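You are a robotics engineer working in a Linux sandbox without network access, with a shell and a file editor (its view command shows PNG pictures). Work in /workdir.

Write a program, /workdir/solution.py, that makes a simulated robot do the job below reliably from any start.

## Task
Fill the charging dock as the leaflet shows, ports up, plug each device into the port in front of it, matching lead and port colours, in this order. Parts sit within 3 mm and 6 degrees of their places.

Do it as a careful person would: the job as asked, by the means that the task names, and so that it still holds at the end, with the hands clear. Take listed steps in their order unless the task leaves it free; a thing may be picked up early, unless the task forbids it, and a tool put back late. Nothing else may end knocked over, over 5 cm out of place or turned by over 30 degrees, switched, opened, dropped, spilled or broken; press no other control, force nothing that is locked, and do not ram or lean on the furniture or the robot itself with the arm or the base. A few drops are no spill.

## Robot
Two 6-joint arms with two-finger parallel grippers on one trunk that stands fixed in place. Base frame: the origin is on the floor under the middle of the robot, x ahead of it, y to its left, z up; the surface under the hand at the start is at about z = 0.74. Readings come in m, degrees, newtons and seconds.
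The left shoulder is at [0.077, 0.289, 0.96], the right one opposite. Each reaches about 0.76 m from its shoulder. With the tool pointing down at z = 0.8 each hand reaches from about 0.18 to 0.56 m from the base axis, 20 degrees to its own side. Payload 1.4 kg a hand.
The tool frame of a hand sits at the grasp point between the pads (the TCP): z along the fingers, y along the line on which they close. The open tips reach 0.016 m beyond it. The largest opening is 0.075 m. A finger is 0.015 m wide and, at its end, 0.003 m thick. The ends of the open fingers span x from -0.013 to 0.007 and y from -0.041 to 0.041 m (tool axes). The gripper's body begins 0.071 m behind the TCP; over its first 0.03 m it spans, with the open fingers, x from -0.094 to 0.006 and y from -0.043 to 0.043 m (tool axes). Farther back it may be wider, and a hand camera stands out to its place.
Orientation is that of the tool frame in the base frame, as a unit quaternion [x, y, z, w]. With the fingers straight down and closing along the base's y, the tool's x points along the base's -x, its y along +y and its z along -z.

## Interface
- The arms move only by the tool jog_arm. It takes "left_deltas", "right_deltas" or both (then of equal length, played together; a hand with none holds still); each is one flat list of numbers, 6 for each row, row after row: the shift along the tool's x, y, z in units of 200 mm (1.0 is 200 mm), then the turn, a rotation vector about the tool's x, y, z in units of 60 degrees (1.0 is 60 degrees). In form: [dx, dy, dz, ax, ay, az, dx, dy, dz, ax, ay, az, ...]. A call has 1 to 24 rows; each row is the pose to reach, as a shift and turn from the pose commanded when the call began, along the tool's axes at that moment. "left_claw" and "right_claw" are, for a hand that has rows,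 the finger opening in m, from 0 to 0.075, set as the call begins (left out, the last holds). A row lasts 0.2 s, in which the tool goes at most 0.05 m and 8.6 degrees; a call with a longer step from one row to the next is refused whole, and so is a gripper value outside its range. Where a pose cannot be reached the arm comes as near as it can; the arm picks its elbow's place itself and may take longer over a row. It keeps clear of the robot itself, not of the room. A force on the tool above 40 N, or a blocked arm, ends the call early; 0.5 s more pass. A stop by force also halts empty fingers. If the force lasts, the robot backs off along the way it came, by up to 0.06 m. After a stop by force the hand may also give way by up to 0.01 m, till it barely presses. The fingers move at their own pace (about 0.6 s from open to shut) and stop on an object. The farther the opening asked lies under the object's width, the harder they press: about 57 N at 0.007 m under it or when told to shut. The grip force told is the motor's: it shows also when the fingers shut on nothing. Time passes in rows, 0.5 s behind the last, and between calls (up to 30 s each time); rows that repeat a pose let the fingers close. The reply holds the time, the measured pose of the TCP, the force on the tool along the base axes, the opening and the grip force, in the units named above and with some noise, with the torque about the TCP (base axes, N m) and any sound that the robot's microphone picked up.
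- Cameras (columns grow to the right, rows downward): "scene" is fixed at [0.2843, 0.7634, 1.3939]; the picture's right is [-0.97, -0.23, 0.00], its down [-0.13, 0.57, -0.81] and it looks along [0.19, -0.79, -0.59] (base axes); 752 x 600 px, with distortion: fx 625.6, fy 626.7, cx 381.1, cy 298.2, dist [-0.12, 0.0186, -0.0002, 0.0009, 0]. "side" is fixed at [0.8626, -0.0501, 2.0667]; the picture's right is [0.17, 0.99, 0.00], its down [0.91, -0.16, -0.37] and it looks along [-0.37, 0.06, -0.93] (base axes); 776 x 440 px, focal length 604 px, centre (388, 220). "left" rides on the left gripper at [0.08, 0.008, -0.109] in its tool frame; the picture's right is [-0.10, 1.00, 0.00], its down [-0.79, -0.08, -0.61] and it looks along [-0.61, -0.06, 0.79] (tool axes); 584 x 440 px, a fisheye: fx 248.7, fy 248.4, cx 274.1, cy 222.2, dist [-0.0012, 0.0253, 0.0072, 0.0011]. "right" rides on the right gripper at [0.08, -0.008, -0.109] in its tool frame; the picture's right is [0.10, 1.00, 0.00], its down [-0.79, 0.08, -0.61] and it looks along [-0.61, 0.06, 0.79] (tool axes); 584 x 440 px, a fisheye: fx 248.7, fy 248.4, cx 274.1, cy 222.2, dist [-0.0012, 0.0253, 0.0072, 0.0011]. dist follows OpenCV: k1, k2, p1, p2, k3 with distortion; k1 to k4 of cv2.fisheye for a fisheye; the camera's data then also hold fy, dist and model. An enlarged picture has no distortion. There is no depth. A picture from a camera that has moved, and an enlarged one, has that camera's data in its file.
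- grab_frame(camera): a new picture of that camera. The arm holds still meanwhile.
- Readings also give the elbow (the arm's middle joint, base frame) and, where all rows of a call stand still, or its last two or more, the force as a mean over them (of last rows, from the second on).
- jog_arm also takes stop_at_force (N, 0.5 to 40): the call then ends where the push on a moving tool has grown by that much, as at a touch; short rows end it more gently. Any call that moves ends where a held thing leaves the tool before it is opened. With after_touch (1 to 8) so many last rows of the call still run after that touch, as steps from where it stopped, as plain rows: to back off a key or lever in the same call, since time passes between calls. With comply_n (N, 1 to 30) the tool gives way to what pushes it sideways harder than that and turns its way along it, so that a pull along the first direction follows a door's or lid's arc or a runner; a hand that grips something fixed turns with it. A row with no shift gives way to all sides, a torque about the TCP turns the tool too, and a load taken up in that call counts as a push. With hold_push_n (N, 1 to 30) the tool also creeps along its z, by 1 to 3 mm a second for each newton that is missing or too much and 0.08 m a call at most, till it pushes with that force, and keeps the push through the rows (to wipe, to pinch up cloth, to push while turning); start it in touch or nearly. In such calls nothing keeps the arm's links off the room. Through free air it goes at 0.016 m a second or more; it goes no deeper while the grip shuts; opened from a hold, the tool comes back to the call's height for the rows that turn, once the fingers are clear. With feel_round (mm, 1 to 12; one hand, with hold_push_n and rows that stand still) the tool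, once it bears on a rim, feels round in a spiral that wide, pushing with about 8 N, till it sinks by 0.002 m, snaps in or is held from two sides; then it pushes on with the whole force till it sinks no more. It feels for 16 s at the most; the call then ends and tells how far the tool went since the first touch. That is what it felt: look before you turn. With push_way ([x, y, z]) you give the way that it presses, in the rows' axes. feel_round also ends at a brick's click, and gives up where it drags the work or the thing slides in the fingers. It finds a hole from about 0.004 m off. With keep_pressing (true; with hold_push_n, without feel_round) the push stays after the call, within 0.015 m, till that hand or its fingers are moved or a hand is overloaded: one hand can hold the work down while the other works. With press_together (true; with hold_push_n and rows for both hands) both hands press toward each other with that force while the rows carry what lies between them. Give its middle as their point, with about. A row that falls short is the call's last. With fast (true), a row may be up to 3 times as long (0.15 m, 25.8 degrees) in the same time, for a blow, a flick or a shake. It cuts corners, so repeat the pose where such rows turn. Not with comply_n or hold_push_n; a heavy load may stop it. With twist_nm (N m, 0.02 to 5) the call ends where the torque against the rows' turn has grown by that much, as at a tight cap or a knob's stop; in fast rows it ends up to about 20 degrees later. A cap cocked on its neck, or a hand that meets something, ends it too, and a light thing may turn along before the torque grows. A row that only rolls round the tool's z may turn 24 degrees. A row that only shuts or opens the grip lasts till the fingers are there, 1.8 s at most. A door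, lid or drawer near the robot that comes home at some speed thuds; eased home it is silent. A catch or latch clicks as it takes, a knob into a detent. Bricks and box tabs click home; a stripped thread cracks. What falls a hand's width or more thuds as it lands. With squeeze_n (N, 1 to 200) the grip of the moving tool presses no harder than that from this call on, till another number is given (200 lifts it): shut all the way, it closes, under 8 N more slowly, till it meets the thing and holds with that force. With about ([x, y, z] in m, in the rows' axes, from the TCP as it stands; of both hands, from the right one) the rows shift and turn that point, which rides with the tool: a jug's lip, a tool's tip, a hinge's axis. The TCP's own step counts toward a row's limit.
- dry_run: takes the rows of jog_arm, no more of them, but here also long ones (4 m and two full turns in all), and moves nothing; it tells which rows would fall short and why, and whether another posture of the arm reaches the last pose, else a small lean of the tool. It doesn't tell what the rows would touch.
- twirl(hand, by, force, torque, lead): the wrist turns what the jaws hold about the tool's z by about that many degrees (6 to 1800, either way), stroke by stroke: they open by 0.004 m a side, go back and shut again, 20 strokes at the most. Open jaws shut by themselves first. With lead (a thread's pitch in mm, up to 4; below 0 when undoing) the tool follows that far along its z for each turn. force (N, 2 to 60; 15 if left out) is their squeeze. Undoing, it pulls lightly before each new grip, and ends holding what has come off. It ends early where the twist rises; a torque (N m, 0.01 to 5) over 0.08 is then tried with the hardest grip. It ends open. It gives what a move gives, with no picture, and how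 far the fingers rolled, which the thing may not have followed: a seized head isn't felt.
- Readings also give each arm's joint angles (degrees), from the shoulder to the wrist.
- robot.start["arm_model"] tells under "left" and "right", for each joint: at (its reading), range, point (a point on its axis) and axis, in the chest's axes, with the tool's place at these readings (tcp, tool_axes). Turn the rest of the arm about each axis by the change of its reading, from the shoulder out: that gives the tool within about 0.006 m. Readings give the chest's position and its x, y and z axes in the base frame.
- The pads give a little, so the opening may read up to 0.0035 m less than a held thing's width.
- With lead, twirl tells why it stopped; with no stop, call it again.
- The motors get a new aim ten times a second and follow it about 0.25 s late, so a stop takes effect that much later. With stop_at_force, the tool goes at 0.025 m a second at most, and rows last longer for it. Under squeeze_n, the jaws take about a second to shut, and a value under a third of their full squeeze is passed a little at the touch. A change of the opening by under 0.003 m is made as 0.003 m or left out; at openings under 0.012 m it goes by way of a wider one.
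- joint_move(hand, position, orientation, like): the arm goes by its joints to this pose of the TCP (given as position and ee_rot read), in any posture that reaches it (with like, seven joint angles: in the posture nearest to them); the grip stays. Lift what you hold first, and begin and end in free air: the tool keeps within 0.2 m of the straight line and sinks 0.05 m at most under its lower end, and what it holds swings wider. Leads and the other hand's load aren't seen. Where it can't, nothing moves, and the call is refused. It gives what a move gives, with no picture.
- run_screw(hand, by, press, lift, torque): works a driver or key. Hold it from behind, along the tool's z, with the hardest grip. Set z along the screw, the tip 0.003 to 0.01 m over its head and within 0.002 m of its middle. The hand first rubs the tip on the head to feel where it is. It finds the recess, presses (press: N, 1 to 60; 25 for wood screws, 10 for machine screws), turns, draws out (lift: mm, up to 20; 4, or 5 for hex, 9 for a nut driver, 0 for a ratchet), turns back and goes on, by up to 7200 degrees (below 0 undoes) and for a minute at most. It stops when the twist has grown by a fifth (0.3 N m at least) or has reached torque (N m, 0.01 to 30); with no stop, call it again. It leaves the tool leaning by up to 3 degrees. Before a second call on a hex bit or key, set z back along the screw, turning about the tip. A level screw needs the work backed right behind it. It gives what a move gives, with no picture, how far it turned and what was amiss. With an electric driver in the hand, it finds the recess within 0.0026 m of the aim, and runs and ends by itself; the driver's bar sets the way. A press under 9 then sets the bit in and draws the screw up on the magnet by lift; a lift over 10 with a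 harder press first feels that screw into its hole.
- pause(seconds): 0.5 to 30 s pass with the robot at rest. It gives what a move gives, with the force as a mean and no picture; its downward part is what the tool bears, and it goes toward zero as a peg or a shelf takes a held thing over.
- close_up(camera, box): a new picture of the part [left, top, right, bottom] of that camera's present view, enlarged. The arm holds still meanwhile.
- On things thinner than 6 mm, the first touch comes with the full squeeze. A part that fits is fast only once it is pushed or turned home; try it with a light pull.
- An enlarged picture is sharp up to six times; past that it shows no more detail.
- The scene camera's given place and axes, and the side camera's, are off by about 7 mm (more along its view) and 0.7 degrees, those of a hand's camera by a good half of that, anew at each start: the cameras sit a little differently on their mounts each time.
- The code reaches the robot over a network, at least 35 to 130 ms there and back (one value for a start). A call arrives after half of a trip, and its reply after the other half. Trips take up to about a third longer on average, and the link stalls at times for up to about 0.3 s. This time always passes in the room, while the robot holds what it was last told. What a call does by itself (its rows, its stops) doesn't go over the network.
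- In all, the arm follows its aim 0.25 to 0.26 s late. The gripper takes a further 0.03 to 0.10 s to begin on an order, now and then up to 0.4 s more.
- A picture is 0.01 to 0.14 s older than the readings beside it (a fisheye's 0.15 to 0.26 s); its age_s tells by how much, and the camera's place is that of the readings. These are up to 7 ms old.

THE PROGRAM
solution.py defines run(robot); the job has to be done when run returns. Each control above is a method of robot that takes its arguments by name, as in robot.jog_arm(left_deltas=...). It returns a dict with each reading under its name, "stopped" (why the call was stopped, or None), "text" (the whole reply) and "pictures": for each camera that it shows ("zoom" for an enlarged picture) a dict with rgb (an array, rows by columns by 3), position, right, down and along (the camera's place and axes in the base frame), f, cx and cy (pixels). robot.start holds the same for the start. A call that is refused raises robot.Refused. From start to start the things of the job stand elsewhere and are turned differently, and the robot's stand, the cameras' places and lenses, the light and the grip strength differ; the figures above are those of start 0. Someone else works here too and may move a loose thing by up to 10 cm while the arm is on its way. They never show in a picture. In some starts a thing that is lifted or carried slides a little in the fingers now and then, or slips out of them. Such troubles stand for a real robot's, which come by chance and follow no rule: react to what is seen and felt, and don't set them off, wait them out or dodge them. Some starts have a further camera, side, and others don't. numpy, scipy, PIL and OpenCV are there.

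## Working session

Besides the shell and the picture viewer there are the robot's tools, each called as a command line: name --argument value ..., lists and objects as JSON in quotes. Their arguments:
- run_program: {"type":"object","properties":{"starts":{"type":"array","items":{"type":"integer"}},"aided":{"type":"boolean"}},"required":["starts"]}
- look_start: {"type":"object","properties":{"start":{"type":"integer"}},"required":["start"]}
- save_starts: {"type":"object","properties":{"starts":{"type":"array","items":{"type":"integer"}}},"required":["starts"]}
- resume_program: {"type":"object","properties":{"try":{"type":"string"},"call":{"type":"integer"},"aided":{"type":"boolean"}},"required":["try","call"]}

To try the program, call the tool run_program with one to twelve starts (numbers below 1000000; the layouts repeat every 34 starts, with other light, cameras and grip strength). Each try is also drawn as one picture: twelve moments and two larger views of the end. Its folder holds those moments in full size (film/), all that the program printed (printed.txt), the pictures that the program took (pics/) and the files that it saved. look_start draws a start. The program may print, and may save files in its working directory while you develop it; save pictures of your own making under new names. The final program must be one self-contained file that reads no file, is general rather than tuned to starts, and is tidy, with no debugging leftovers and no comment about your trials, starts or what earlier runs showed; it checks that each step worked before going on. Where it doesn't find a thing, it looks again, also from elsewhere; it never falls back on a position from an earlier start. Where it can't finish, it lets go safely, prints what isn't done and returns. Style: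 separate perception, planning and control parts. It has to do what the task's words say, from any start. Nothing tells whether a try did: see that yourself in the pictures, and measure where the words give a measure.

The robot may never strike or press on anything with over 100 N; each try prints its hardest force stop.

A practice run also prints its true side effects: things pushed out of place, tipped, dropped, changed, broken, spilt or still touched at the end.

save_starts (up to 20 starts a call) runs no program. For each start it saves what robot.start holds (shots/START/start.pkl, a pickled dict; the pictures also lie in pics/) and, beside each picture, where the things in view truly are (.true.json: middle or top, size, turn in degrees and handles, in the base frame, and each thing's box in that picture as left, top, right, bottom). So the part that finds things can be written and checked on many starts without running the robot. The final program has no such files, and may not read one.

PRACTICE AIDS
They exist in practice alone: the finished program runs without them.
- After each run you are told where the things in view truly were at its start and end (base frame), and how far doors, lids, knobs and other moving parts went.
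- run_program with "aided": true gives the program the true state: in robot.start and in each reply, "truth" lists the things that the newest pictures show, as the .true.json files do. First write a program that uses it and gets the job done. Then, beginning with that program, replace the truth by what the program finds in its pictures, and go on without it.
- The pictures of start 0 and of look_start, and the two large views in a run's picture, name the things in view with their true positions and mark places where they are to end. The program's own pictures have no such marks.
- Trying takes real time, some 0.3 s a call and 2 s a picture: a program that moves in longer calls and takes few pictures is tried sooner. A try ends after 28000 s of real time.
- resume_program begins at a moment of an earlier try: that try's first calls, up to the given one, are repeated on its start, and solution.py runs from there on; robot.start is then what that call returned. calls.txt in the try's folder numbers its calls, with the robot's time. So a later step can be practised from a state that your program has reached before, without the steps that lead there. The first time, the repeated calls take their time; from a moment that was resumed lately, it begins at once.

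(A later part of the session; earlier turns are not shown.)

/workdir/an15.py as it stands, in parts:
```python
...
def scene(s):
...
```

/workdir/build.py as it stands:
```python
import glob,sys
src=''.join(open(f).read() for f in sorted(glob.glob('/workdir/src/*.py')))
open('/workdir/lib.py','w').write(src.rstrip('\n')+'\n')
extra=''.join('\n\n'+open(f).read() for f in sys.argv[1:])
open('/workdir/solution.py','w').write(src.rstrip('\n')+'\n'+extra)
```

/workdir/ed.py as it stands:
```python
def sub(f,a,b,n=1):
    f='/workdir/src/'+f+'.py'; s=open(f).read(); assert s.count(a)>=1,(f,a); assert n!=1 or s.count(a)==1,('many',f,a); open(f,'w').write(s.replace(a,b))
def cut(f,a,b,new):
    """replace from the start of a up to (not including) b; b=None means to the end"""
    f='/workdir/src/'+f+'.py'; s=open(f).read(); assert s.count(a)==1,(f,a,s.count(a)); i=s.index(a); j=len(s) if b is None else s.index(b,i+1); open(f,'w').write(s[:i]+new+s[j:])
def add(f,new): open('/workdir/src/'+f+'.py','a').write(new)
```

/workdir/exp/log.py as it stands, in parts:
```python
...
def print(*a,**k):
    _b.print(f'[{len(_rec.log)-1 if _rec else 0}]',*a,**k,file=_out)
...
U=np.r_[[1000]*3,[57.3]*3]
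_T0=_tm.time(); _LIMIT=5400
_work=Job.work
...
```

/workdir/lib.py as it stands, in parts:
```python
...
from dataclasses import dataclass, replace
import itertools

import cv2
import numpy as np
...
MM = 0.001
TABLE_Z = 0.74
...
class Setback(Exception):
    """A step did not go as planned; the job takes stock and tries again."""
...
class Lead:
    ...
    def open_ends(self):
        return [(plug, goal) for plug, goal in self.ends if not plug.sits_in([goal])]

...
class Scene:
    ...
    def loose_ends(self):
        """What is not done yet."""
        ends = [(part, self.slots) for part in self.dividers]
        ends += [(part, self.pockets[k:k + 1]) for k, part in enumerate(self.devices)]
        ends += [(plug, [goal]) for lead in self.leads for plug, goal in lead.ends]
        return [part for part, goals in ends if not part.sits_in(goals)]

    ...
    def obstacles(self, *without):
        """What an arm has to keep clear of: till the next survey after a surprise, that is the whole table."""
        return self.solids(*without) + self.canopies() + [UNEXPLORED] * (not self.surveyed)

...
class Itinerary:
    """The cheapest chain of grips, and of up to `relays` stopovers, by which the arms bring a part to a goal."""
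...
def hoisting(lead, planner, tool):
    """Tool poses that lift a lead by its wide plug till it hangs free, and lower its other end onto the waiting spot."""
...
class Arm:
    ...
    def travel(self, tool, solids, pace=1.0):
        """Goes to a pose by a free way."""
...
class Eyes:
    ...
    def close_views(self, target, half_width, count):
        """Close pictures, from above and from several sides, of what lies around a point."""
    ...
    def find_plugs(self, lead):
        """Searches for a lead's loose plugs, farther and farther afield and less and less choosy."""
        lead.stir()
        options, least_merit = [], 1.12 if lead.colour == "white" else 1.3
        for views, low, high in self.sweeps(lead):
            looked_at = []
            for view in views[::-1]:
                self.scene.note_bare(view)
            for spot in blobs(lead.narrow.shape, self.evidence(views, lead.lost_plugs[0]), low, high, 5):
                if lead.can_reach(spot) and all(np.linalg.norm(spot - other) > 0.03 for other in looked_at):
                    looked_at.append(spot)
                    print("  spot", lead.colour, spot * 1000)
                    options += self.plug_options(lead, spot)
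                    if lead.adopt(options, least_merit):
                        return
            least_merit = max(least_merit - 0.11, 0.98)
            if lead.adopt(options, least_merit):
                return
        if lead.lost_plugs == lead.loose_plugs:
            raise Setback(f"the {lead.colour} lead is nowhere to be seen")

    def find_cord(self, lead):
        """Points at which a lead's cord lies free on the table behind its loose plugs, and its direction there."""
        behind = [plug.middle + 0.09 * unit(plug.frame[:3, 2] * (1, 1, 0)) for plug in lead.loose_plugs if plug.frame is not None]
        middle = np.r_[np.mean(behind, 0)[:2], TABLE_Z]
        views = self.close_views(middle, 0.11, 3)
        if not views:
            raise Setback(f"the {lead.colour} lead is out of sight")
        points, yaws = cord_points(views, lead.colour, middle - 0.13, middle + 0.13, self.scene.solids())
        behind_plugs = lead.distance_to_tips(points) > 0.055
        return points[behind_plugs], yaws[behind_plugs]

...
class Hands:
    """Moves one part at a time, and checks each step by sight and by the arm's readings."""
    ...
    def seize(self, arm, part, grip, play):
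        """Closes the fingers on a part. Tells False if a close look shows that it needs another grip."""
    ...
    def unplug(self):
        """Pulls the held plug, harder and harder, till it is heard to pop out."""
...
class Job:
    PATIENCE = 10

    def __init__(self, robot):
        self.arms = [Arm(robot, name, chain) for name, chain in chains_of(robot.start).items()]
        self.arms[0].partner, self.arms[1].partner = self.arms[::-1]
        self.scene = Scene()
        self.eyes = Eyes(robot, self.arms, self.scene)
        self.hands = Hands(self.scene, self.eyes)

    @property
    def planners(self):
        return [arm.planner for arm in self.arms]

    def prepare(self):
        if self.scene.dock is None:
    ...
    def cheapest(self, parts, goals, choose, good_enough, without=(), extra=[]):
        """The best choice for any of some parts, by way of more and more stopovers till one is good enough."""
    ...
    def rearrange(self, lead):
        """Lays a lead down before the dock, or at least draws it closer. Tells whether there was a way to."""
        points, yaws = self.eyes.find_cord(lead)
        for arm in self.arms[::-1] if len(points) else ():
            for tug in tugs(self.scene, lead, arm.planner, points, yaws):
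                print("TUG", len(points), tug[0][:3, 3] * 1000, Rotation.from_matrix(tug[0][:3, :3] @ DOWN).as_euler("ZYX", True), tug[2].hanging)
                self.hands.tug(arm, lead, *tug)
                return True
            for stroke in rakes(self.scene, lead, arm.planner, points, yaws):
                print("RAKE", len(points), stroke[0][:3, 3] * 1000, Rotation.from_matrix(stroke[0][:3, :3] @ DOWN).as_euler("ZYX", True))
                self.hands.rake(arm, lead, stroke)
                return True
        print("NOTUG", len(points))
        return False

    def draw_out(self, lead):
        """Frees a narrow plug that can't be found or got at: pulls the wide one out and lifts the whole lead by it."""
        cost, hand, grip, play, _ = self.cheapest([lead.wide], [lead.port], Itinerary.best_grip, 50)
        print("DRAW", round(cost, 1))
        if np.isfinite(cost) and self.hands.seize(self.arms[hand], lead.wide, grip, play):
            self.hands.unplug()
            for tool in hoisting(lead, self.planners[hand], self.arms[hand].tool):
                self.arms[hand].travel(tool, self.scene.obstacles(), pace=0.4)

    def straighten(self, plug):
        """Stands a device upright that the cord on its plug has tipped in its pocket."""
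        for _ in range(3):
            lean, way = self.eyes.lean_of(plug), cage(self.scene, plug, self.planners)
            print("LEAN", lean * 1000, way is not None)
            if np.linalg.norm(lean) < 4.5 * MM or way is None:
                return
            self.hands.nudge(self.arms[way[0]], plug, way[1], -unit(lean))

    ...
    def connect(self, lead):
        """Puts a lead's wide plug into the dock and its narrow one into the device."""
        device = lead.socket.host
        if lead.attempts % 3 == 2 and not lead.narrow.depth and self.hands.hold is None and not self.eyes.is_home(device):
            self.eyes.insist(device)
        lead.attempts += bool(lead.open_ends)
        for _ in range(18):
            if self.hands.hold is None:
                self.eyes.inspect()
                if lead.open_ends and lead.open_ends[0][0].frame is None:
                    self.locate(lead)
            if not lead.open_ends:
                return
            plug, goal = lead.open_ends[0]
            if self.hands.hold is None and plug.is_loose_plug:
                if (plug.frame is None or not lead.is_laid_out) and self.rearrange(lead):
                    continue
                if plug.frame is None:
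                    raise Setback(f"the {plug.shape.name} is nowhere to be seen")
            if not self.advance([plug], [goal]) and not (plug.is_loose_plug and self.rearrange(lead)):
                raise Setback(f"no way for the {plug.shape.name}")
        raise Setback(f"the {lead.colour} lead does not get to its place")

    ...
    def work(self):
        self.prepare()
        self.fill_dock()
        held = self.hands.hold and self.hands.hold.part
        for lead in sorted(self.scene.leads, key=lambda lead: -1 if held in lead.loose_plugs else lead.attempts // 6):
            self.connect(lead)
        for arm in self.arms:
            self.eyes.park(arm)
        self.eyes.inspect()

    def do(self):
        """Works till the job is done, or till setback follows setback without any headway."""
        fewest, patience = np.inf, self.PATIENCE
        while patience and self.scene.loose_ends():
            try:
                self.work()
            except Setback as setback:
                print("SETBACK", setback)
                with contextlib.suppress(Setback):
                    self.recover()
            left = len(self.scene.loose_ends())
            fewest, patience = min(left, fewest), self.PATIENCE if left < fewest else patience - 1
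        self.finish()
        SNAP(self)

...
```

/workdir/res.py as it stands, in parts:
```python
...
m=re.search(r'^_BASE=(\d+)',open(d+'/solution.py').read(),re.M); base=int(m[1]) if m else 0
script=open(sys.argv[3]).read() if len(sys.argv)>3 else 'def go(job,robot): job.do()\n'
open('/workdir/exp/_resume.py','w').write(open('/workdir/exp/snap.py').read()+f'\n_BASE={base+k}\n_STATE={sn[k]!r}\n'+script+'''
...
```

```bash
cd /workdir && cut -c1-210 runs/035_start66/out.txt | tail -28
```

```text
[13]   home [ 0.08 -0.19  2.76 -0.02  0.05  0.2 ] [-3.8  4.1  0. ]
[14]   home [-0.22  0.42  1.95 -0.02  0.05  0.2 ] [-3.4  3.1 -0.7]
[14]   TRY 0 True 0.99 False
[15]   dip [-0.77  1.    6.35  0.19  0.4   0.1 ] [ 0.7 -1.3  3.7]
[16]   press 5 0 [-0.32 -1.38  2.14 -0.33  0.31  0.11] [-4.8  5.7  5.8] set()
[17]   press 10 0 [ 0.87 -2.69 -1.99 -1.15 -0.03  0.28] [-2.4  1.9 12.3] set()
[18]   press 10 3.5 [ 0.47 -2.69 -4.35 -0.87 -0.39  0.12] [ 1.2 -0.6 11.9] {'snap'}
[21]   down [-1.19 -1.11  0.4   0.    0.66  0.46] [ 3.2 -4.8  0.2] True
[32] TRUTH nudged small phone [0.502, -0.016, 0.816] 0
[38]    anchor 0.93 182 [-0.   -0.17  0.1  -0.08  0.08 -0.02]
[38]    anchor 0.82 91 [-0.13  0.08  0.3  -0.01  0.01 -0.01]
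[38]    anchor 0.59 60 [-0.12 -0.05 -0.29  0.14  0.08  0.07]
[38]    anchor 0.94 115 [ 0.28  0.4   0.28 -0.03 -0.06 -0.03]
[38]   lean 33 0.25 [-0.07 -0.01  0.13  0.3   0.39  0.42  0.36  0.3   0.29  0.17  0.1 ]
[38]   lean 34 -5.0 [0. 0. 0. 0. 0. 0. 0. 0. 0. 0. 0.]
[38]   lean 36 -1.0 [-0.35 -0.19 -0.14  0.05  0.56  0.5   0.08 -0.12 -0.23 -0.41 -0.59]
[38]   lean 38 0.75 [0.16 0.17 0.18 0.24 0.32 0.35 0.37 0.32 0.28 0.11 0.03]
[38] [-0.  0.  0.]
[39] TRUTH looked small phone [0.502, -0.016, 0.816] 0
[41] TRUTH parked small phone [0.502, -0.016, 0.816] 0
[47] TRUTH tipped small phone [0.502, -0.013, 0.816] 4
[53] TRUTH nudged small phone [0.502, -0.014, 0.816] 2
[55] TRUTH parked small phone [0.502, -0.014, 0.816] 2
[61] TRUTH tipped small phone [0.502, -0.013, 0.816] 4
[67] TRUTH nudged small phone [0.501, -0.014, 0.816] 2
[69] TRUTH parked small phone [0.501, -0.014, 0.816] 2
[71] TRUTH later small phone [0.501, -0.014, 0.816] 2
[71] real 228 cpu 9
```

```bash
cd /workdir && cat > e8.py <<'E'
from ed import *
sub('90_job','np.linalg.norm(lean) < 4.5 * MM','np.linalg.norm(lean) < 4.8 * MM')
sub('72_eyes','''        if lead.lost_plugs == lead.loose_plugs:
            raise Setback(f"the {lead.colour} lead is nowhere to be seen")
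''','')
sub('72_eyes','''        middle = np.r_[np.mean(behind, 0)[:2], TABLE_Z]
        views = self.close_views(middle, 0.11, 3)
        if not views:
            raise Setback(f"the {lead.colour} lead is out of sight")
''','''        middle = np.r_[np.mean(behind, 0)[:2], TABLE_Z] if behind else None
        views = behind and self.close_views(middle, 0.11, 3)
        if not views:
            return [], []
''')
sub('90_job','''        print("NOTUG", len(points))
        return False
''','''        print("NOTUG", len(points))
        return lead.wide.snapped and self.draw_out(lead)
''')
cut('90_job','    def draw_out(self','    def straighten','''    def draw_out(self, lead):
        """Frees a narrow plug that can't be found or got at, by lifting the whole lead by its wide one. Tells whether there is a way."""
        cost, hand, grip, play, _ = self.cheapest([lead.wide], [lead.port], Itinerary.best_grip, 50)
        print("DRAW", round(cost, 1))
        if np.isfinite(cost) and self.hands.seize(self.arms[hand], lead.wide, grip, play):
            self.hands.unplug()
            for tool in hoisting(lead, self.planners[hand], self.arms[hand].tool):
                self.arms[hand].travel(tool, self.scene.obstacles(), pace=0.4)
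        return np.isfinite(cost)

''')
sub('90_job','''            self.connect(lead)
        for arm''','''            self.connect(lead)
        if not self.scene.loose_ends():
            self.straighten(self.scene.leads[0].narrow)
        for arm''')
sub('90_job','''    PATIENCE = 10
''','''    PATIENCE, MOST_SECONDS = 10, 24000
''')
sub('90_job','''        self.hands = Hands(self.scene, self.eyes)
''','''        self.hands = Hands(self.scene, self.eyes)
        self.began = time.monotonic()

    @property
    def is_late(self):
        return time.monotonic() - self.began > self.MOST_SECONDS
''')
sub('90_job','''            plug, goal = lead.open_ends[0]
''','''            if self.is_late:
                break
            plug, goal = lead.open_ends[0]
''')
sub('90_job','while patience and self.scene.loose_ends():','while patience and self.scene.loose_ends() and not self.is_late:')
sub('00_head','import itertools\n','import itertools\nimport time\n')
E
python3 e8.py; sed -i 's/_LIMIT=5400/_LIMIT=6600/' exp/log.py; sed -i 's/    go(job,robot)/    job.began=time.monotonic(); go(job,robot)/' res.py; python3 build.py exp/log.py && python3 -m pyflakes lib.py 2>&1 | grep -v "'U'\|NOTES\|SNAP" | head; head -14 lib.py
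```

```text
python3.13: No module named pyflakes
"""Fill the charging dock as its leaflet shows and plug every device in."""
import contextlib
from dataclasses import dataclass, replace
import itertools
import time

import cv2
import numpy as np
from scipy import ndimage
from scipy.sparse.csgraph import dijkstra
from scipy.spatial import ConvexHull
from scipy.spatial.transform import Rotation

MM = 0.001
```

```bash
cd /workdir && python3 build.py exp/log.py && wc -l solution.py src/*.py && ls runs | tail -5
```

```text
  3348 solution.py
   174 src/00_head.py
   139 src/10_parts.py
   297 src/20_view.py
    55 src/30_dock.py
    15 src/32_fingers.py
   136 src/34_search.py
    93 src/36_fit.py
    59 src/38_leads.py
   292 src/40_scene.py
    82 src/50_kin.py
    93 src/52_calib.py
   169 src/54_plan.py
   225 src/56_grip.py
   134 src/58_places.py
   153 src/70_arm.py
   468 src/72_eyes.py
   412 src/80_hands.py
   261 src/90_job.py
  6605 total
031_start66
032_start66
033_start66
034_start66
035_start66
```

run_program --starts '[70,71,72,73,74,75,76,77,78,79,80,81]'

```text
start 70: the program ran to its end; ended at 3534 s after 1651 calls; force stops 0; side effects: none; picture: runs/036_start70/film.png
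truly, at the start (base frame, m): dock divider middle [0.486, 0.382, 0.775], turned -80.0 degrees; dock divider middle [0.492, 0.347, 0.775], turned -80.0 degrees; dock divider middle [0.498, 0.311, 0.775], turned -80.0 degrees; dock divider middle [0.505, 0.276, 0.775], turned -80.0 degrees; dock divider middle [0.511, 0.24, 0.775], turned -80.0 degrees; small phone middle [0.517, 0.205, 0.807], turned -80.0 degrees; big battery pack middle [0.331, 0.143, 0.792], turned -44.0 degrees; slim battery pack middle [0.357, 0.226, 0.786], turned 11.0 degrees; pocket speaker middle [0.619, 0.077, 0.78], turned -170.0 degrees; short red lead middle [0.286, -0.195, 0.742]; wide red plug middle [0.319, -0.099, 0.744], turned -30.0 degrees; narrow red plug middle [0.352, -0.119, 0.744], turned -30.0 degrees; short white lead middle [0.636, -0.247, 0.743]; wide white plug middle [0.643, -0.144, 0.744], turned -11.0 degrees; narrow white plug middle [0.669, -0.155, 0.744], turned -9.0 degrees; short blue lead middle [0.453, -0.293, 0.742]
truly, at the end (base frame, m): dock divider middle [0.502, 0.001, 0.79], turned -90.0 degrees; dock divider middle [0.502, -0.056, 0.79], turned -90.0 degrees; dock divider middle [0.502, -0.113, 0.79], turned -90.0 degrees; dock divider middle [0.502, 0.055, 0.79], turned -90.0 degrees; dock divider middle [0.502, 0.112, 0.79], turned 90.0 degrees; small phone middle [0.502, 0.084, 0.816], turned -90.0 degrees; big battery pack middle [0.501, 0.028, 0.806], turned -90.0 degrees; slim battery pack middle [0.502, -0.028, 0.8], turned 90.0 degrees; pocket speaker middle [0.502, -0.085, 0.794], turned 90.0 degrees; short red lead middle [0.494, 0.119, 0.86]; wide red plug middle [0.432, 0.084, 0.785], turned 90.0 degrees; narrow red plug middle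 [0.502, 0.084, 0.888], turned 90.0 degrees; short white lead middle [0.447, 0.027, 0.852]; wide white plug middle [0.432, 0.028, 0.785], turned -90.0 degrees; narrow white plug middle [0.501, 0.028, 0.868], turned 91.0 degrees; short blue lead middle [0.447, -0.011, 0.837]
-0.14  0.01  0.27  0.59  0.23  0.09 -0.1  -0.24 -0.47]
[1650]   lean 1650 -1.0 [0.26 0.34 0.37 0.46 0.52 0.51 0.51 0.42 0.38 0.39 0.34]
[1650] LEAN [ 0. -0.  0.] True
[1651] The dock is filled and every device is plugged in.
[1651] real 5602 cpu 642

start 71: the program ran to its end; ended at 1935 s after 1006 calls; force stops 0; side effects: none; picture: runs/036_start71/film.png
truly, at the start (base frame, m): dock divider middle [0.42, 0.309, 0.775], turned -117.0 degrees; dock divider middle [0.403, 0.277, 0.775], turned -117.0 degrees; dock divider middle [0.386, 0.245, 0.775], turned -117.0 degrees; dock divider middle [0.37, 0.213, 0.775], turned -117.0 degrees; dock divider middle [0.353, 0.181, 0.775], turned -117.0 degrees; small phone middle [0.337, 0.149, 0.807], turned -117.0 degrees; big battery pack middle [0.37, -0.038, 0.792], turned -174.0 degrees; slim battery pack middle [0.572, -0.081, 0.786], turned -11.0 degrees; pocket speaker middle [0.502, 0.188, 0.78], turned -85.0 degrees; short red lead middle [0.236, -0.288, 0.742]; wide red plug middle [0.273, -0.194, 0.744], turned -33.0 degrees; narrow red plug middle [0.304, -0.215, 0.744], turned -33.0 degrees; short white lead middle [0.584, -0.283, 0.742]; wide white plug middle [0.555, -0.187, 0.744], turned -25.0 degrees; narrow white plug middle [0.589, -0.204, 0.744], turned -25.0 degrees; short blue lead middle [0.443, -0.35, 0.742]
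truly, at the end (base frame, m): dock divider middle [0.502, -0.107, 0.79], turned -90.0 degrees; dock divider middle [0.502, -0.05, 0.79], turned -90.0 degrees; dock divider middle [0.502, 0.006, 0.79], turned -90.0 degrees; dock divider middle [0.502, -0.162, 0.79], turned -90.0 degrees; dock divider middle [0.502, 0.062, 0.79], turned 90.0 degrees; small phone middle [0.503, 0.035, 0.816], turned -90.0 degrees; big battery pack middle [0.502, -0.022, 0.806], turned -90.0 degrees; slim battery pack middle [0.501, -0.078, 0.8], turned -90.0 degrees; pocket speaker middle [0.502, -0.134, 0.794], turned 90.0 degrees; short red lead middle [0.432, 0.024, 0.91]; wide red plug middle [0.432, 0.034, 0.785], turned 90.0 degrees; narrow red plug middle [0.503, 0.034, 0.888], turned 90.0 degrees; short white lead middle [0.444, -0.028, 0.884]; wide white plug middle [0.432, -0.022, 0.785], turned -91.0 degrees; narrow white plug middle [0.502, -0.022, 0.868], turned 91.0 degrees; short blue lead middle [0.451, -0.038, 0.862]
 0.03  0.29  0.52  0.13 -0.01 -0.23 -0.38 -0.44]
[1005]   lean 1005 1.25 [0.27 0.37 0.39 0.44 0.51 0.52 0.53 0.43 0.43 0.42 0.39]
[1005] LEAN [-0.01 -0.93  0.  ] True
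[1006] The dock is filled and every device is plugged in.
[1006] real 3080 cpu 312

start 72: the program ran to its end; ended at 2535 s after 1328 calls; force stops 1, the hardest at 42 N; side effects: none; picture: runs/036_start72/film.png
truly, at the start (base frame, m): dock divider middle [0.422, 0.312, 0.775], turned -85.0 degrees; dock divider middle [0.426, 0.276, 0.775], turned -85.0 degrees; dock divider middle [0.429, 0.24, 0.775], turned -85.0 degrees; dock divider middle [0.432, 0.205, 0.775], turned -85.0 degrees; dock divider middle [0.436, 0.169, 0.775], turned -85.0 degrees; small phone middle [0.439, 0.133, 0.807], turned -85.0 degrees; big battery pack middle [0.643, -0.023, 0.792], turned -135.0 degrees; slim battery pack middle [0.525, 0.055, 0.786], turned -127.0 degrees; pocket speaker middle [0.41, 0.05, 0.78], turned -70.0 degrees; short red lead middle [0.267, -0.299, 0.742]; wide red plug middle [0.277, -0.198, 0.744], turned -16.0 degrees; narrow red plug middle [0.313, -0.21, 0.744], turned -16.0 degrees; short white lead middle [0.659, -0.312, 0.742]; wide white plug middle [0.676, -0.212, 0.744], turned -21.0 degrees; narrow white plug middle [0.712, -0.226, 0.744], turned -21.0 degrees; short blue lead middle [0.573, -0.295, 0.743]
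truly, at the end (base frame, m): dock divider middle [0.502, -0.044, 0.79], turned -91.0 degrees; dock divider middle [0.502, -0.1, 0.79], turned -90.0 degrees; dock divider middle [0.502, -0.156, 0.79], turned -90.0 degrees; dock divider middle [0.502, -0.212, 0.79], turned -89.0 degrees; dock divider middle [0.502, 0.012, 0.79], turned -90.0 degrees; small phone middle [0.501, -0.016, 0.816], turned -90.0 degrees; big battery pack middle [0.503, -0.072, 0.806], turned -90.0 degrees; slim battery pack middle [0.502, -0.129, 0.8], turned -90.0 degrees; pocket speaker middle [0.501, -0.184, 0.794], turned -90.0 degrees; short red lead middle [0.47, 0.009, 0.849]; wide red plug middle [0.432, -0.016, 0.785], turned -91.0 degrees; narrow red plug middle [0.501, -0.016, 0.888], turned 90.0 degrees; short white lead middle [0.494, -0.075, 0.861]; wide white plug middle [0.432, -0.072, 0.785], turned -89.0 degrees; narrow white plug middle [0.503, -0.072, 0.868], turned 93.0 degrees; short blue lead middle [0.498, -0.093, 0.846]
 -0.04  0.42  0.52  0.33 -0.02 -0.1  -0.19 -0.34]
[1327]   lean 1327 0.0 [0.28 0.31 0.31 0.28 0.36 0.41 0.37 0.35 0.33 0.32 0.34]
[1327] LEAN [-0.   -0.93  0.  ] True
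[1328] The dock is filled and every device is plugged in.
[1328] real 4026 cpu 418

start 73: the program ran to its end; ended at 2252 s after 1216 calls; force stops 0; side effects: none; picture: runs/036_start73/film.png
truly, at the start (base frame, m): dock divider middle [0.437, 0.194, 0.775], turned -77.0 degrees; dock divider middle [0.445, 0.159, 0.775], turned -77.0 degrees; dock divider middle [0.453, 0.124, 0.775], turned -77.0 degrees; dock divider middle [0.461, 0.089, 0.775], turned -77.0 degrees; dock divider middle [0.469, 0.054, 0.775], turned -77.0 degrees; small phone middle [0.477, 0.019, 0.807], turned -77.0 degrees; big battery pack middle [0.416, -0.106, 0.792], turned 87.0 degrees; slim battery pack middle [0.534, 0.279, 0.786], turned 81.0 degrees; pocket speaker middle [0.624, -0.057, 0.78], turned -84.0 degrees; short red lead middle [0.396, -0.502, 0.742]; wide red plug middle [0.406, -0.401, 0.744], turned -17.0 degrees; narrow red plug middle [0.442, -0.413, 0.744], turned -17.0 degrees; short white lead middle [0.687, -0.535, 0.742]; wide white plug middle [0.674, -0.434, 0.744], turned -3.0 degrees; narrow white plug middle [0.712, -0.438, 0.744], turned -4.0 degrees; short blue lead middle [0.462, -0.398, 0.744]
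truly, at the end (base frame, m): dock divider middle [0.552, -0.144, 0.79], turned -90.0 degrees; dock divider middle [0.552, -0.2, 0.79], turned -90.0 degrees; dock divider middle [0.552, -0.256, 0.79], turned -90.0 degrees; dock divider middle [0.552, -0.311, 0.79], turned -90.0 degrees; dock divider middle [0.552, -0.088, 0.79], turned -90.0 degrees; small phone middle [0.552, -0.116, 0.816], turned -90.0 degrees; big battery pack middle [0.552, -0.172, 0.806], turned 90.0 degrees; slim battery pack middle [0.552, -0.228, 0.8], turned -90.0 degrees; pocket speaker middle [0.552, -0.285, 0.794], turned -90.0 degrees; short red lead middle [0.55, -0.103, 0.864]; wide red plug middle [0.482, -0.116, 0.785], turned 88.0 degrees; narrow red plug middle [0.552, -0.116, 0.888], turned -89.0 degrees; short white lead middle [0.555, -0.171, 0.858]; wide white plug middle [0.482, -0.172, 0.785], turned 89.0 degrees; narrow white plug middle [0.553, -0.171, 0.868], turned 90.0 degrees; short blue lead middle [0.526, -0.238, 0.838]
0.18  0.33  0.42  0.27  0.12  0.05 -0.15 -0.38]
[1214]   lean 1211 0.0 [-0.21 -0.08 -0.01  0.16  0.33  0.52  0.42 -0.01 -0.11 -0.2  -0.29]
[1214] LEAN [0. 0. 0.] True
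[1216] The dock is filled and every device is plugged in.
[1216] real 3348 cpu 293

start 74: the program ran to its end; ended at 2352 s after 1160 calls; force stops 0; side effects: none; picture: runs/036_start74/film.png
truly, at the start (base frame, m): dock divider middle [0.392, 0.164, 0.775], turned -82.0 degrees; dock divider middle [0.397, 0.129, 0.775], turned -82.0 degrees; dock divider middle [0.402, 0.093, 0.775], turned -82.0 degrees; dock divider middle [0.407, 0.057, 0.775], turned -82.0 degrees; dock divider middle [0.412, 0.022, 0.775], turned -82.0 degrees; small phone middle [0.417, -0.014, 0.807], turned -82.0 degrees; big battery pack middle [0.502, 0.075, 0.792], turned 157.0 degrees; slim battery pack middle [0.623, -0.28, 0.786], turned -106.0 degrees; pocket speaker middle [0.466, 0.233, 0.78], turned -13.0 degrees; short red lead middle [0.375, -0.553, 0.742]; wide red plug middle [0.384, -0.452, 0.744], turned -17.0 degrees; narrow red plug middle [0.42, -0.464, 0.744], turned -17.0 degrees; short white lead middle [0.658, -0.447, 0.742]; wide white plug middle [0.66, -0.345, 0.744], turned -12.0 degrees; narrow white plug middle [0.696, -0.354, 0.744], turned -12.0 degrees; short blue lead middle [0.556, -0.446, 0.742]
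truly, at the end (base frame, m): dock divider middle [0.502, -0.144, 0.79], turned -90.0 degrees; dock divider middle [0.502, -0.2, 0.79], turned -90.0 degrees; dock divider middle [0.502, -0.257, 0.79], turned -90.0 degrees; dock divider middle [0.502, -0.311, 0.79], turned -90.0 degrees; dock divider middle [0.502, -0.088, 0.79], turned -90.0 degrees; small phone middle [0.501, -0.116, 0.816], turned -91.0 degrees; big battery pack middle [0.502, -0.172, 0.806], turned 91.0 degrees; slim battery pack middle [0.502, -0.228, 0.8], turned -90.0 degrees; pocket speaker middle [0.502, -0.285, 0.794], turned 90.0 degrees; short red lead middle [0.512, -0.102, 0.864]; wide red plug middle [0.432, -0.116, 0.785], turned 89.0 degrees; narrow red plug middle [0.501, -0.116, 0.888], turned 91.0 degrees; short white lead middle [0.496, -0.196, 0.865]; wide white plug middle [0.432, -0.172, 0.785], turned -91.0 degrees; narrow white plug middle [0.502, -0.172, 0.868], turned 90.0 degrees; short blue lead middle [0.461, -0.239, 0.826]
  0.56  0.09 -0.05 -0.15 -0.34 -0.54]
[1159]   lean 1159 -1.0 [ 0.37  0.51  0.47  0.53  0.58  0.56  0.53  0.39  0.22  0.06 -0.1 ]
[1159] LEAN [-0.    0.46 -0.  ] True
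[1160] The dock is filled and every device is plugged in.
[1160] real 3781 cpu 445

start 75: the program ran to its end; ended at 1954 s after 1001 calls; force stops 0; side effects: none; picture: runs/036_start75/film.png
truly, at the start (base frame, m): dock divider middle [0.497, 0.225, 0.775], turned -97.0 degrees; dock divider middle [0.492, 0.189, 0.775], turned -97.0 degrees; dock divider middle [0.488, 0.153, 0.775], turned -97.0 degrees; dock divider middle [0.484, 0.118, 0.775], turned -97.0 degrees; dock divider middle [0.48, 0.082, 0.775], turned -97.0 degrees; small phone middle [0.475, 0.046, 0.807], turned -97.0 degrees; big battery pack middle [0.373, 0.024, 0.792], turned -21.0 degrees; slim battery pack middle [0.562, -0.051, 0.786], turned 163.0 degrees; pocket speaker middle [0.601, 0.253, 0.78], turned 21.0 degrees; short red lead middle [0.304, -0.393, 0.742]; wide red plug middle [0.303, -0.291, 0.744], turned -11.0 degrees; narrow red plug middle [0.34, -0.3, 0.744], turned -11.0 degrees; short white lead middle [0.688, -0.42, 0.742]; wide white plug middle [0.636, -0.333, 0.744], turned 20.0 degrees; narrow white plug middle [0.672, -0.321, 0.744], turned 20.0 degrees; short blue lead middle [0.495, -0.441, 0.742]
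truly, at the end (base frame, m): dock divider middle [0.502, -0.094, 0.79], turned -90.0 degrees; dock divider middle [0.502, -0.149, 0.79], turned -90.0 degrees; dock divider middle [0.502, -0.207, 0.79], turned -90.0 degrees; dock divider middle [0.502, -0.262, 0.79], turned -90.0 degrees; dock divider middle [0.502, -0.038, 0.79], turned -90.0 degrees; small phone middle [0.501, -0.066, 0.816], turned -91.0 degrees; big battery pack middle [0.503, -0.123, 0.806], turned -90.0 degrees; slim battery pack middle [0.502, -0.178, 0.8], turned 90.0 degrees; pocket speaker middle [0.502, -0.234, 0.794], turned -90.0 degrees; short red lead middle [0.497, -0.11, 0.877]; wide red plug middle [0.432, -0.066, 0.785], turned 90.0 degrees; narrow red plug middle [0.502, -0.065, 0.888], turned 87.0 degrees; short white lead middle [0.49, -0.136, 0.855]; wide white plug middle [0.432, -0.122, 0.785], turned -90.0 degrees; narrow white plug middle [0.503, -0.122, 0.868], turned 91.0 degrees; short blue lead middle [0.47, -0.181, 0.84]
 0.62  0.34  0.11 -0.06 -0.16 -0.28]
[1000]   lean 1000 -0.75 [-0.31 -0.19 -0.1   0.03  0.55  0.54 -0.01 -0.15 -0.22 -0.33 -0.43]
[1000] LEAN [-0.01  1.39 -0.  ] True
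[1001] The dock is filled and every device is plugged in.
[1001] real 3052 cpu 302

start 76: the program ran to its end; ended at 3001 s after 1483 calls; force stops 8, the hardest at 47 N; side effects: none; picture: runs/036_start76/film.png
truly, at the start (base frame, m): dock divider middle [0.531, 0.228, 0.775], turned -114.0 degrees; dock divider middle [0.516, 0.195, 0.775], turned -114.0 degrees; dock divider middle [0.502, 0.162, 0.775], turned -114.0 degrees; dock divider middle [0.487, 0.129, 0.775], turned -114.0 degrees; dock divider middle [0.472, 0.096, 0.775], turned -114.0 degrees; small phone middle [0.458, 0.063, 0.807], turned -114.0 degrees; big battery pack middle [0.582, -0.141, 0.792], turned -171.0 degrees; slim battery pack middle [0.373, 0.344, 0.786], turned 105.0 degrees; pocket speaker middle [0.632, -0.07, 0.78], turned -100.0 degrees; short red lead middle [0.336, -0.458, 0.742]; wide red plug middle [0.38, -0.366, 0.744], turned -37.0 degrees; narrow red plug middle [0.41, -0.39, 0.744], turned -37.0 degrees; short white lead middle [0.728, -0.398, 0.742]; wide white plug middle [0.679, -0.309, 0.744], turned 18.0 degrees; narrow white plug middle [0.715, -0.298, 0.744], turned 18.0 degrees; short blue lead middle [0.635, -0.354, 0.742]
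truly, at the end (base frame, m): dock divider middle [0.502, -0.262, 0.79], turned -90.0 degrees; dock divider middle [0.502, -0.205, 0.79], turned -90.0 degrees; dock divider middle [0.502, -0.151, 0.79], turned -90.0 degrees; dock divider middle [0.502, -0.095, 0.79], turned -90.0 degrees; dock divider middle [0.502, -0.037, 0.79], turned -90.0 degrees; small phone middle [0.501, -0.066, 0.816], turned -90.0 degrees; big battery pack middle [0.502, -0.122, 0.806], turned -91.0 degrees; slim battery pack middle [0.502, -0.178, 0.8], turned -90.0 degrees; pocket speaker middle [0.502, -0.234, 0.794], turned -90.0 degrees; short red lead middle [0.477, -0.058, 0.83]; wide red plug middle [0.431, -0.067, 0.786], turned -90.0 degrees; narrow red plug middle [0.502, -0.066, 0.888], turned 91.0 degrees; short white lead middle [0.468, -0.109, 0.818]; wide white plug middle [0.432, -0.121, 0.787], turned -90.0 degrees; narrow white plug middle [0.502, -0.122, 0.868], turned -92.0 degrees; short blue lead middle [0.456, -0.165, 0.832]
.0 [0. 0. 0. 0. 0. 0. 0. 0. 0. 0. 0.]
[1481]   lean 1478 0.25 [-0.2   0.02  0.11  0.2   0.55  0.6   0.43  0.2   0.   -0.08 -0.24]
[1481] LEAN [ 0.   -0.46 -0.  ] True
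[1483] The dock is filled and every device is plugged in.
[1483] real 4389 cpu 495

start 77: the program ran to its end; ended at 2388 s after 1151 calls; force stops 0; side effects: none; picture: runs/036_start77/film.png
truly, at the start (base frame, m): dock divider middle [0.444, 0.305, 0.775], turned -94.0 degrees; dock divider middle [0.441, 0.269, 0.775], turned -94.0 degrees; dock divider middle [0.439, 0.233, 0.775], turned -94.0 degrees; dock divider middle [0.436, 0.197, 0.775], turned -94.0 degrees; dock divider middle [0.434, 0.161, 0.775], turned -94.0 degrees; small phone middle [0.432, 0.126, 0.807], turned -94.0 degrees; big battery pack middle [0.574, 0.265, 0.792], turned -112.0 degrees; slim battery pack middle [0.331, 0.037, 0.786], turned 127.0 degrees; pocket speaker middle [0.535, 0.108, 0.78], turned 46.0 degrees; short red lead middle [0.347, -0.316, 0.746]; wide red plug middle [0.339, -0.215, 0.744], turned -7.0 degrees; narrow red plug middle [0.377, -0.221, 0.744], turned -7.0 degrees; short white lead middle [0.618, -0.381, 0.743]; wide white plug middle [0.63, -0.28, 0.744], turned -15.0 degrees; narrow white plug middle [0.666, -0.292, 0.744], turned -18.0 degrees; short blue lead middle [0.348, -0.376, 0.742]
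truly, at the end (base frame, m): dock divider middle [0.502, -0.099, 0.79], turned -90.0 degrees; dock divider middle [0.502, -0.044, 0.79], turned -90.0 degrees; dock divider middle [0.502, -0.212, 0.79], turned -90.0 degrees; dock divider middle [0.502, -0.156, 0.79], turned -91.0 degrees; dock divider middle [0.502, 0.012, 0.79], turned -90.0 degrees; small phone middle [0.502, -0.017, 0.816], turned -90.0 degrees; big battery pack middle [0.502, -0.072, 0.806], turned -90.0 degrees; slim battery pack middle [0.502, -0.128, 0.8], turned 91.0 degrees; pocket speaker middle [0.501, -0.184, 0.794], turned 90.0 degrees; short red lead middle [0.497, 0.013, 0.854]; wide red plug middle [0.432, -0.016, 0.785], turned 90.0 degrees; narrow red plug middle [0.502, -0.017, 0.888], turned -90.0 degrees; short white lead middle [0.507, -0.08, 0.858]; wide white plug middle [0.432, -0.072, 0.785], turned 91.0 degrees; narrow white plug middle [0.502, -0.072, 0.868], turned 87.0 degrees; short blue lead middle [0.491, -0.095, 0.878]
   0.32  0.53  0.14 -0.21 -0.33 -0.48]
[1150]   lean 1148 1.5 [-0.32 -0.14  0.01  0.16  0.36  0.62  0.63  0.47  0.13 -0.06 -0.2 ]
[1150] LEAN [-0.01 -1.86 -0.  ] True
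[1151] The dock is filled and every device is plugged in.
[1151] real 3697 cpu 454

start 78: the program ran to its end; ended at 1797 s after 895 calls; force stops 0; side effects: none; picture: runs/036_start78/film.png
truly, at the start (base frame, m): dock divider middle [0.511, 0.38, 0.775], turned -98.0 degrees; dock divider middle [0.506, 0.345, 0.775], turned -98.0 degrees; dock divider middle [0.5, 0.309, 0.775], turned -98.0 degrees; dock divider middle [0.495, 0.273, 0.775], turned -98.0 degrees; dock divider middle [0.49, 0.238, 0.775], turned -98.0 degrees; small phone middle [0.484, 0.202, 0.807], turned -98.0 degrees; big battery pack middle [0.58, 0.096, 0.792], turned 123.0 degrees; slim battery pack middle [0.601, 0.17, 0.786], turned 72.0 degrees; pocket speaker middle [0.347, 0.188, 0.78], turned 51.0 degrees; short red lead middle [0.384, -0.28, 0.743]; wide red plug middle [0.316, -0.205, 0.744], turned 32.0 degrees; narrow red plug middle [0.349, -0.187, 0.744], turned 28.0 degrees; short white lead middle [0.691, -0.265, 0.742]; wide white plug middle [0.672, -0.165, 0.744], turned 0.0 degrees; narrow white plug middle [0.71, -0.167, 0.744], turned 0.0 degrees; short blue lead middle [0.422, -0.295, 0.743]
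truly, at the end (base frame, m): dock divider middle [0.502, -0.113, 0.79], turned -90.0 degrees; dock divider middle [0.502, -0.055, 0.79], turned -90.0 degrees; dock divider middle [0.502, 0.0, 0.79], turned -90.0 degrees; dock divider middle [0.502, 0.056, 0.79], turned -90.0 degrees; dock divider middle [0.502, 0.112, 0.79], turned -90.0 degrees; small phone middle [0.501, 0.085, 0.816], turned -90.0 degrees; big battery pack middle [0.502, 0.028, 0.806], turned 89.0 degrees; slim battery pack middle [0.501, -0.028, 0.8], turned 90.0 degrees; pocket speaker middle [0.502, -0.084, 0.794], turned 91.0 degrees; short red lead middle [0.495, 0.119, 0.858]; wide red plug middle [0.432, 0.084, 0.785], turned 90.0 degrees; narrow red plug middle [0.501, 0.085, 0.888], turned 90.0 degrees; short white lead middle [0.495, 0.047, 0.853]; wide white plug middle [0.432, 0.028, 0.785], turned 89.0 degrees; narrow white plug middle [0.502, 0.028, 0.868], turned 90.0 degrees; short blue lead middle [0.517, -0.043, 0.851]
0.57  0.56  0.2  -0.02 -0.1  -0.23 -0.35]
[894]   lean 894 -0.75 [-0.27 -0.16 -0.1  -0.11  0.46  0.44 -0.03 -0.05 -0.17 -0.24 -0.37]
[894] LEAN [-0.    1.39 -0.  ] True
[895] The dock is filled and every device is plugged in.
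[895] real 2791 cpu 305

start 79: the program ran to its end; ended at 1925 s after 1001 calls; force stops 0; side effects: none; picture: runs/036_start79/film.png
truly, at the start (base frame, m): dock divider middle [0.406, 0.357, 0.775], turned -102.0 degrees; dock divider middle [0.398, 0.322, 0.775], turned -102.0 degrees; dock divider middle [0.39, 0.287, 0.775], turned -102.0 degrees; dock divider middle [0.382, 0.252, 0.775], turned -102.0 degrees; dock divider middle [0.375, 0.217, 0.775], turned -102.0 degrees; small phone middle [0.367, 0.181, 0.807], turned -102.0 degrees; big battery pack middle [0.614, 0.264, 0.792], turned 106.0 degrees; slim battery pack middle [0.639, -0.03, 0.786], turned -139.0 degrees; pocket speaker middle [0.566, 0.139, 0.78], turned 164.0 degrees; short red lead middle [0.445, -0.317, 0.744]; wide red plug middle [0.385, -0.238, 0.744], turned 28.0 degrees; narrow red plug middle [0.416, -0.221, 0.744], turned 25.0 degrees; short white lead middle [0.605, -0.213, 0.742]; wide white plug middle [0.587, -0.113, 0.744], turned 0.0 degrees; narrow white plug middle [0.625, -0.115, 0.744], turned 0.0 degrees; short blue lead middle [0.479, -0.298, 0.742]
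truly, at the end (base frame, m): dock divider middle [0.502, -0.112, 0.79], turned -90.0 degrees; dock divider middle [0.502, -0.056, 0.79], turned -90.0 degrees; dock divider middle [0.502, 0.0, 0.79], turned -91.0 degrees; dock divider middle [0.502, 0.056, 0.79], turned -90.0 degrees; dock divider middle [0.502, 0.112, 0.79], turned 90.0 degrees; small phone middle [0.502, 0.084, 0.816], turned -90.0 degrees; big battery pack middle [0.502, 0.028, 0.806], turned 90.0 degrees; slim battery pack middle [0.502, -0.028, 0.8], turned -90.0 degrees; pocket speaker middle [0.503, -0.085, 0.794], turned 90.0 degrees; short red lead middle [0.503, 0.11, 0.868]; wide red plug middle [0.432, 0.084, 0.785], turned 90.0 degrees; narrow red plug middle [0.502, 0.084, 0.888], turned 91.0 degrees; short white lead middle [0.472, 0.071, 0.867]; wide white plug middle [0.432, 0.028, 0.785], turned 90.0 degrees; narrow white plug middle [0.502, 0.028, 0.868], turned 92.0 degrees; short blue lead middle [0.448, 0.0, 0.834]
  0.61  0.32  0.1  -0.03 -0.23 -0.37]
[1000]   lean 1000 0.75 [-0.34 -0.15 -0.08  0.06  0.4   0.51  0.56  0.34 -0.11 -0.13 -0.16]
[1000] LEAN [ 0.    0.93 -0.  ] True
[1001] The dock is filled and every device is plugged in.
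[1001] real 2995 cpu 339

start 80: the program ran to its end; ended at 1323 s after 760 calls; force stops 13, the hardest at 40 N; side effects: none; picture: runs/036_start80/film.png
truly, at the start (base frame, m): dock divider middle [0.446, 0.276, 0.775], turned -63.0 degrees; dock divider middle [0.462, 0.244, 0.775], turned -63.0 degrees; dock divider middle [0.479, 0.213, 0.775], turned -63.0 degrees; dock divider middle [0.495, 0.181, 0.775], turned -63.0 degrees; dock divider middle [0.512, 0.149, 0.775], turned -63.0 degrees; small phone middle [0.529, 0.117, 0.807], turned -63.0 degrees; big battery pack middle [0.395, -0.125, 0.792], turned 173.0 degrees; slim battery pack middle [0.426, -0.006, 0.786], turned -95.0 degrees; pocket speaker middle [0.654, 0.097, 0.78], turned -177.0 degrees; short red lead middle [0.304, -0.351, 0.742]; wide red plug middle [0.33, -0.253, 0.744], turned -25.0 degrees; narrow red plug middle [0.363, -0.27, 0.744], turned -25.0 degrees; short white lead middle [0.665, -0.399, 0.742]; wide white plug middle [0.712, -0.309, 0.744], turned -39.0 degrees; narrow white plug middle [0.741, -0.334, 0.744], turned -39.0 degrees; short blue lead middle [0.611, -0.324, 0.743]
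truly, at the end (base frame, m): dock divider middle [0.552, -0.044, 0.79], turned -90.0 degrees; dock divider middle [0.552, -0.1, 0.79], turned -90.0 degrees; dock divider middle [0.552, -0.156, 0.79], turned -90.0 degrees; dock divider middle [0.552, -0.212, 0.79], turned -90.0 degrees; dock divider middle [0.552, 0.012, 0.79], turned -90.0 degrees; small phone middle [0.552, -0.016, 0.816], turned -90.0 degrees; big battery pack middle [0.551, -0.072, 0.806], turned 90.0 degrees; slim battery pack middle [0.552, -0.128, 0.8], turned -91.0 degrees; pocket speaker middle [0.552, -0.184, 0.794], turned 90.0 degrees; short red lead middle [0.491, 0.056, 0.793]; wide red plug middle [0.482, -0.016, 0.785], turned 90.0 degrees; narrow red plug middle [0.382, 0.053, 0.746], turned 129.0 degrees; short white lead middle [0.665, -0.399, 0.742]; wide white plug middle [0.712, -0.309, 0.744], turned -39.0 degrees; narrow white plug middle [0.741, -0.334, 0.744], turned -39.0 degrees; short blue lead middle [0.611, -0.324, 0.743]
 0.  ]
[757] ASIDE narrow red plug 0.5 [265.24 -90.32 746.45] [ 0.87 -0.5   0.  ]
[760] Not in place: narrow red plug, wide white plug, narrow white plug, wide blue plug, narrow blue plug, wide yellow plug, narrow yellow plug
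[760] real 1795 cpu 260

start 81: the program ran to its end; ended at 2094 s after 1109 calls; force stops 0; side effects: none; picture: runs/036_start81/film.png
truly, at the start (base frame, m): dock divider middle [0.515, 0.268, 0.775], turned -91.0 degrees; dock divider middle [0.515, 0.232, 0.775], turned -91.0 degrees; dock divider middle [0.514, 0.197, 0.775], turned -91.0 degrees; dock divider middle [0.514, 0.161, 0.775], turned -91.0 degrees; dock divider middle [0.513, 0.125, 0.775], turned -91.0 degrees; small phone middle [0.513, 0.089, 0.807], turned -91.0 degrees; big battery pack middle [0.477, 0.364, 0.792], turned -121.0 degrees; slim battery pack middle [0.354, -0.12, 0.786], turned 102.0 degrees; pocket speaker middle [0.26, 0.069, 0.78], turned 74.0 degrees; short red lead middle [0.343, -0.421, 0.742]; wide red plug middle [0.325, -0.322, 0.744], turned 0.0 degrees; narrow red plug middle [0.363, -0.323, 0.744], turned 0.0 degrees; short white lead middle [0.719, -0.303, 0.742]; wide white plug middle [0.712, -0.202, 0.744], turned -7.0 degrees; narrow white plug middle [0.75, -0.207, 0.744], turned -7.0 degrees; short blue lead middle [0.387, -0.351, 0.742]
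truly, at the end (base frame, m): dock divider middle [0.502, -0.212, 0.79], turned -90.0 degrees; dock divider middle [0.502, -0.155, 0.79], turned -90.0 degrees; dock divider middle [0.502, -0.101, 0.79], turned -90.0 degrees; dock divider middle [0.502, -0.044, 0.79], turned -90.0 degrees; dock divider middle [0.502, 0.011, 0.79], turned -90.0 degrees; small phone middle [0.502, -0.017, 0.816], turned -90.0 degrees; big battery pack middle [0.502, -0.073, 0.806], turned -90.0 degrees; slim battery pack middle [0.502, -0.13, 0.8], turned 90.0 degrees; pocket speaker middle [0.501, -0.184, 0.794], turned -91.0 degrees; short red lead middle [0.48, -0.051, 0.851]; wide red plug middle [0.432, -0.015, 0.786], turned -90.0 degrees; narrow red plug middle [0.502, -0.017, 0.888], turned -91.0 degrees; short white lead middle [0.49, -0.089, 0.854]; wide white plug middle [0.432, -0.072, 0.785], turned -90.0 degrees; narrow white plug middle [0.502, -0.073, 0.868], turned 88.0 degrees; short blue lead middle [0.484, -0.096, 0.873]
1  0.61  0.6   0.4   0.31  0.19  0.  ]
[1108]   lean 1108 0.5 [-0.43 -0.28 -0.2  -0.05  0.07  0.55  0.52 -0.11 -0.21 -0.28 -0.37]
[1108] LEAN [-0.   -0.46 -0.  ] True
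[1109] The dock is filled and every device is plugged in.
[1109] real 3594 cpu 346
```

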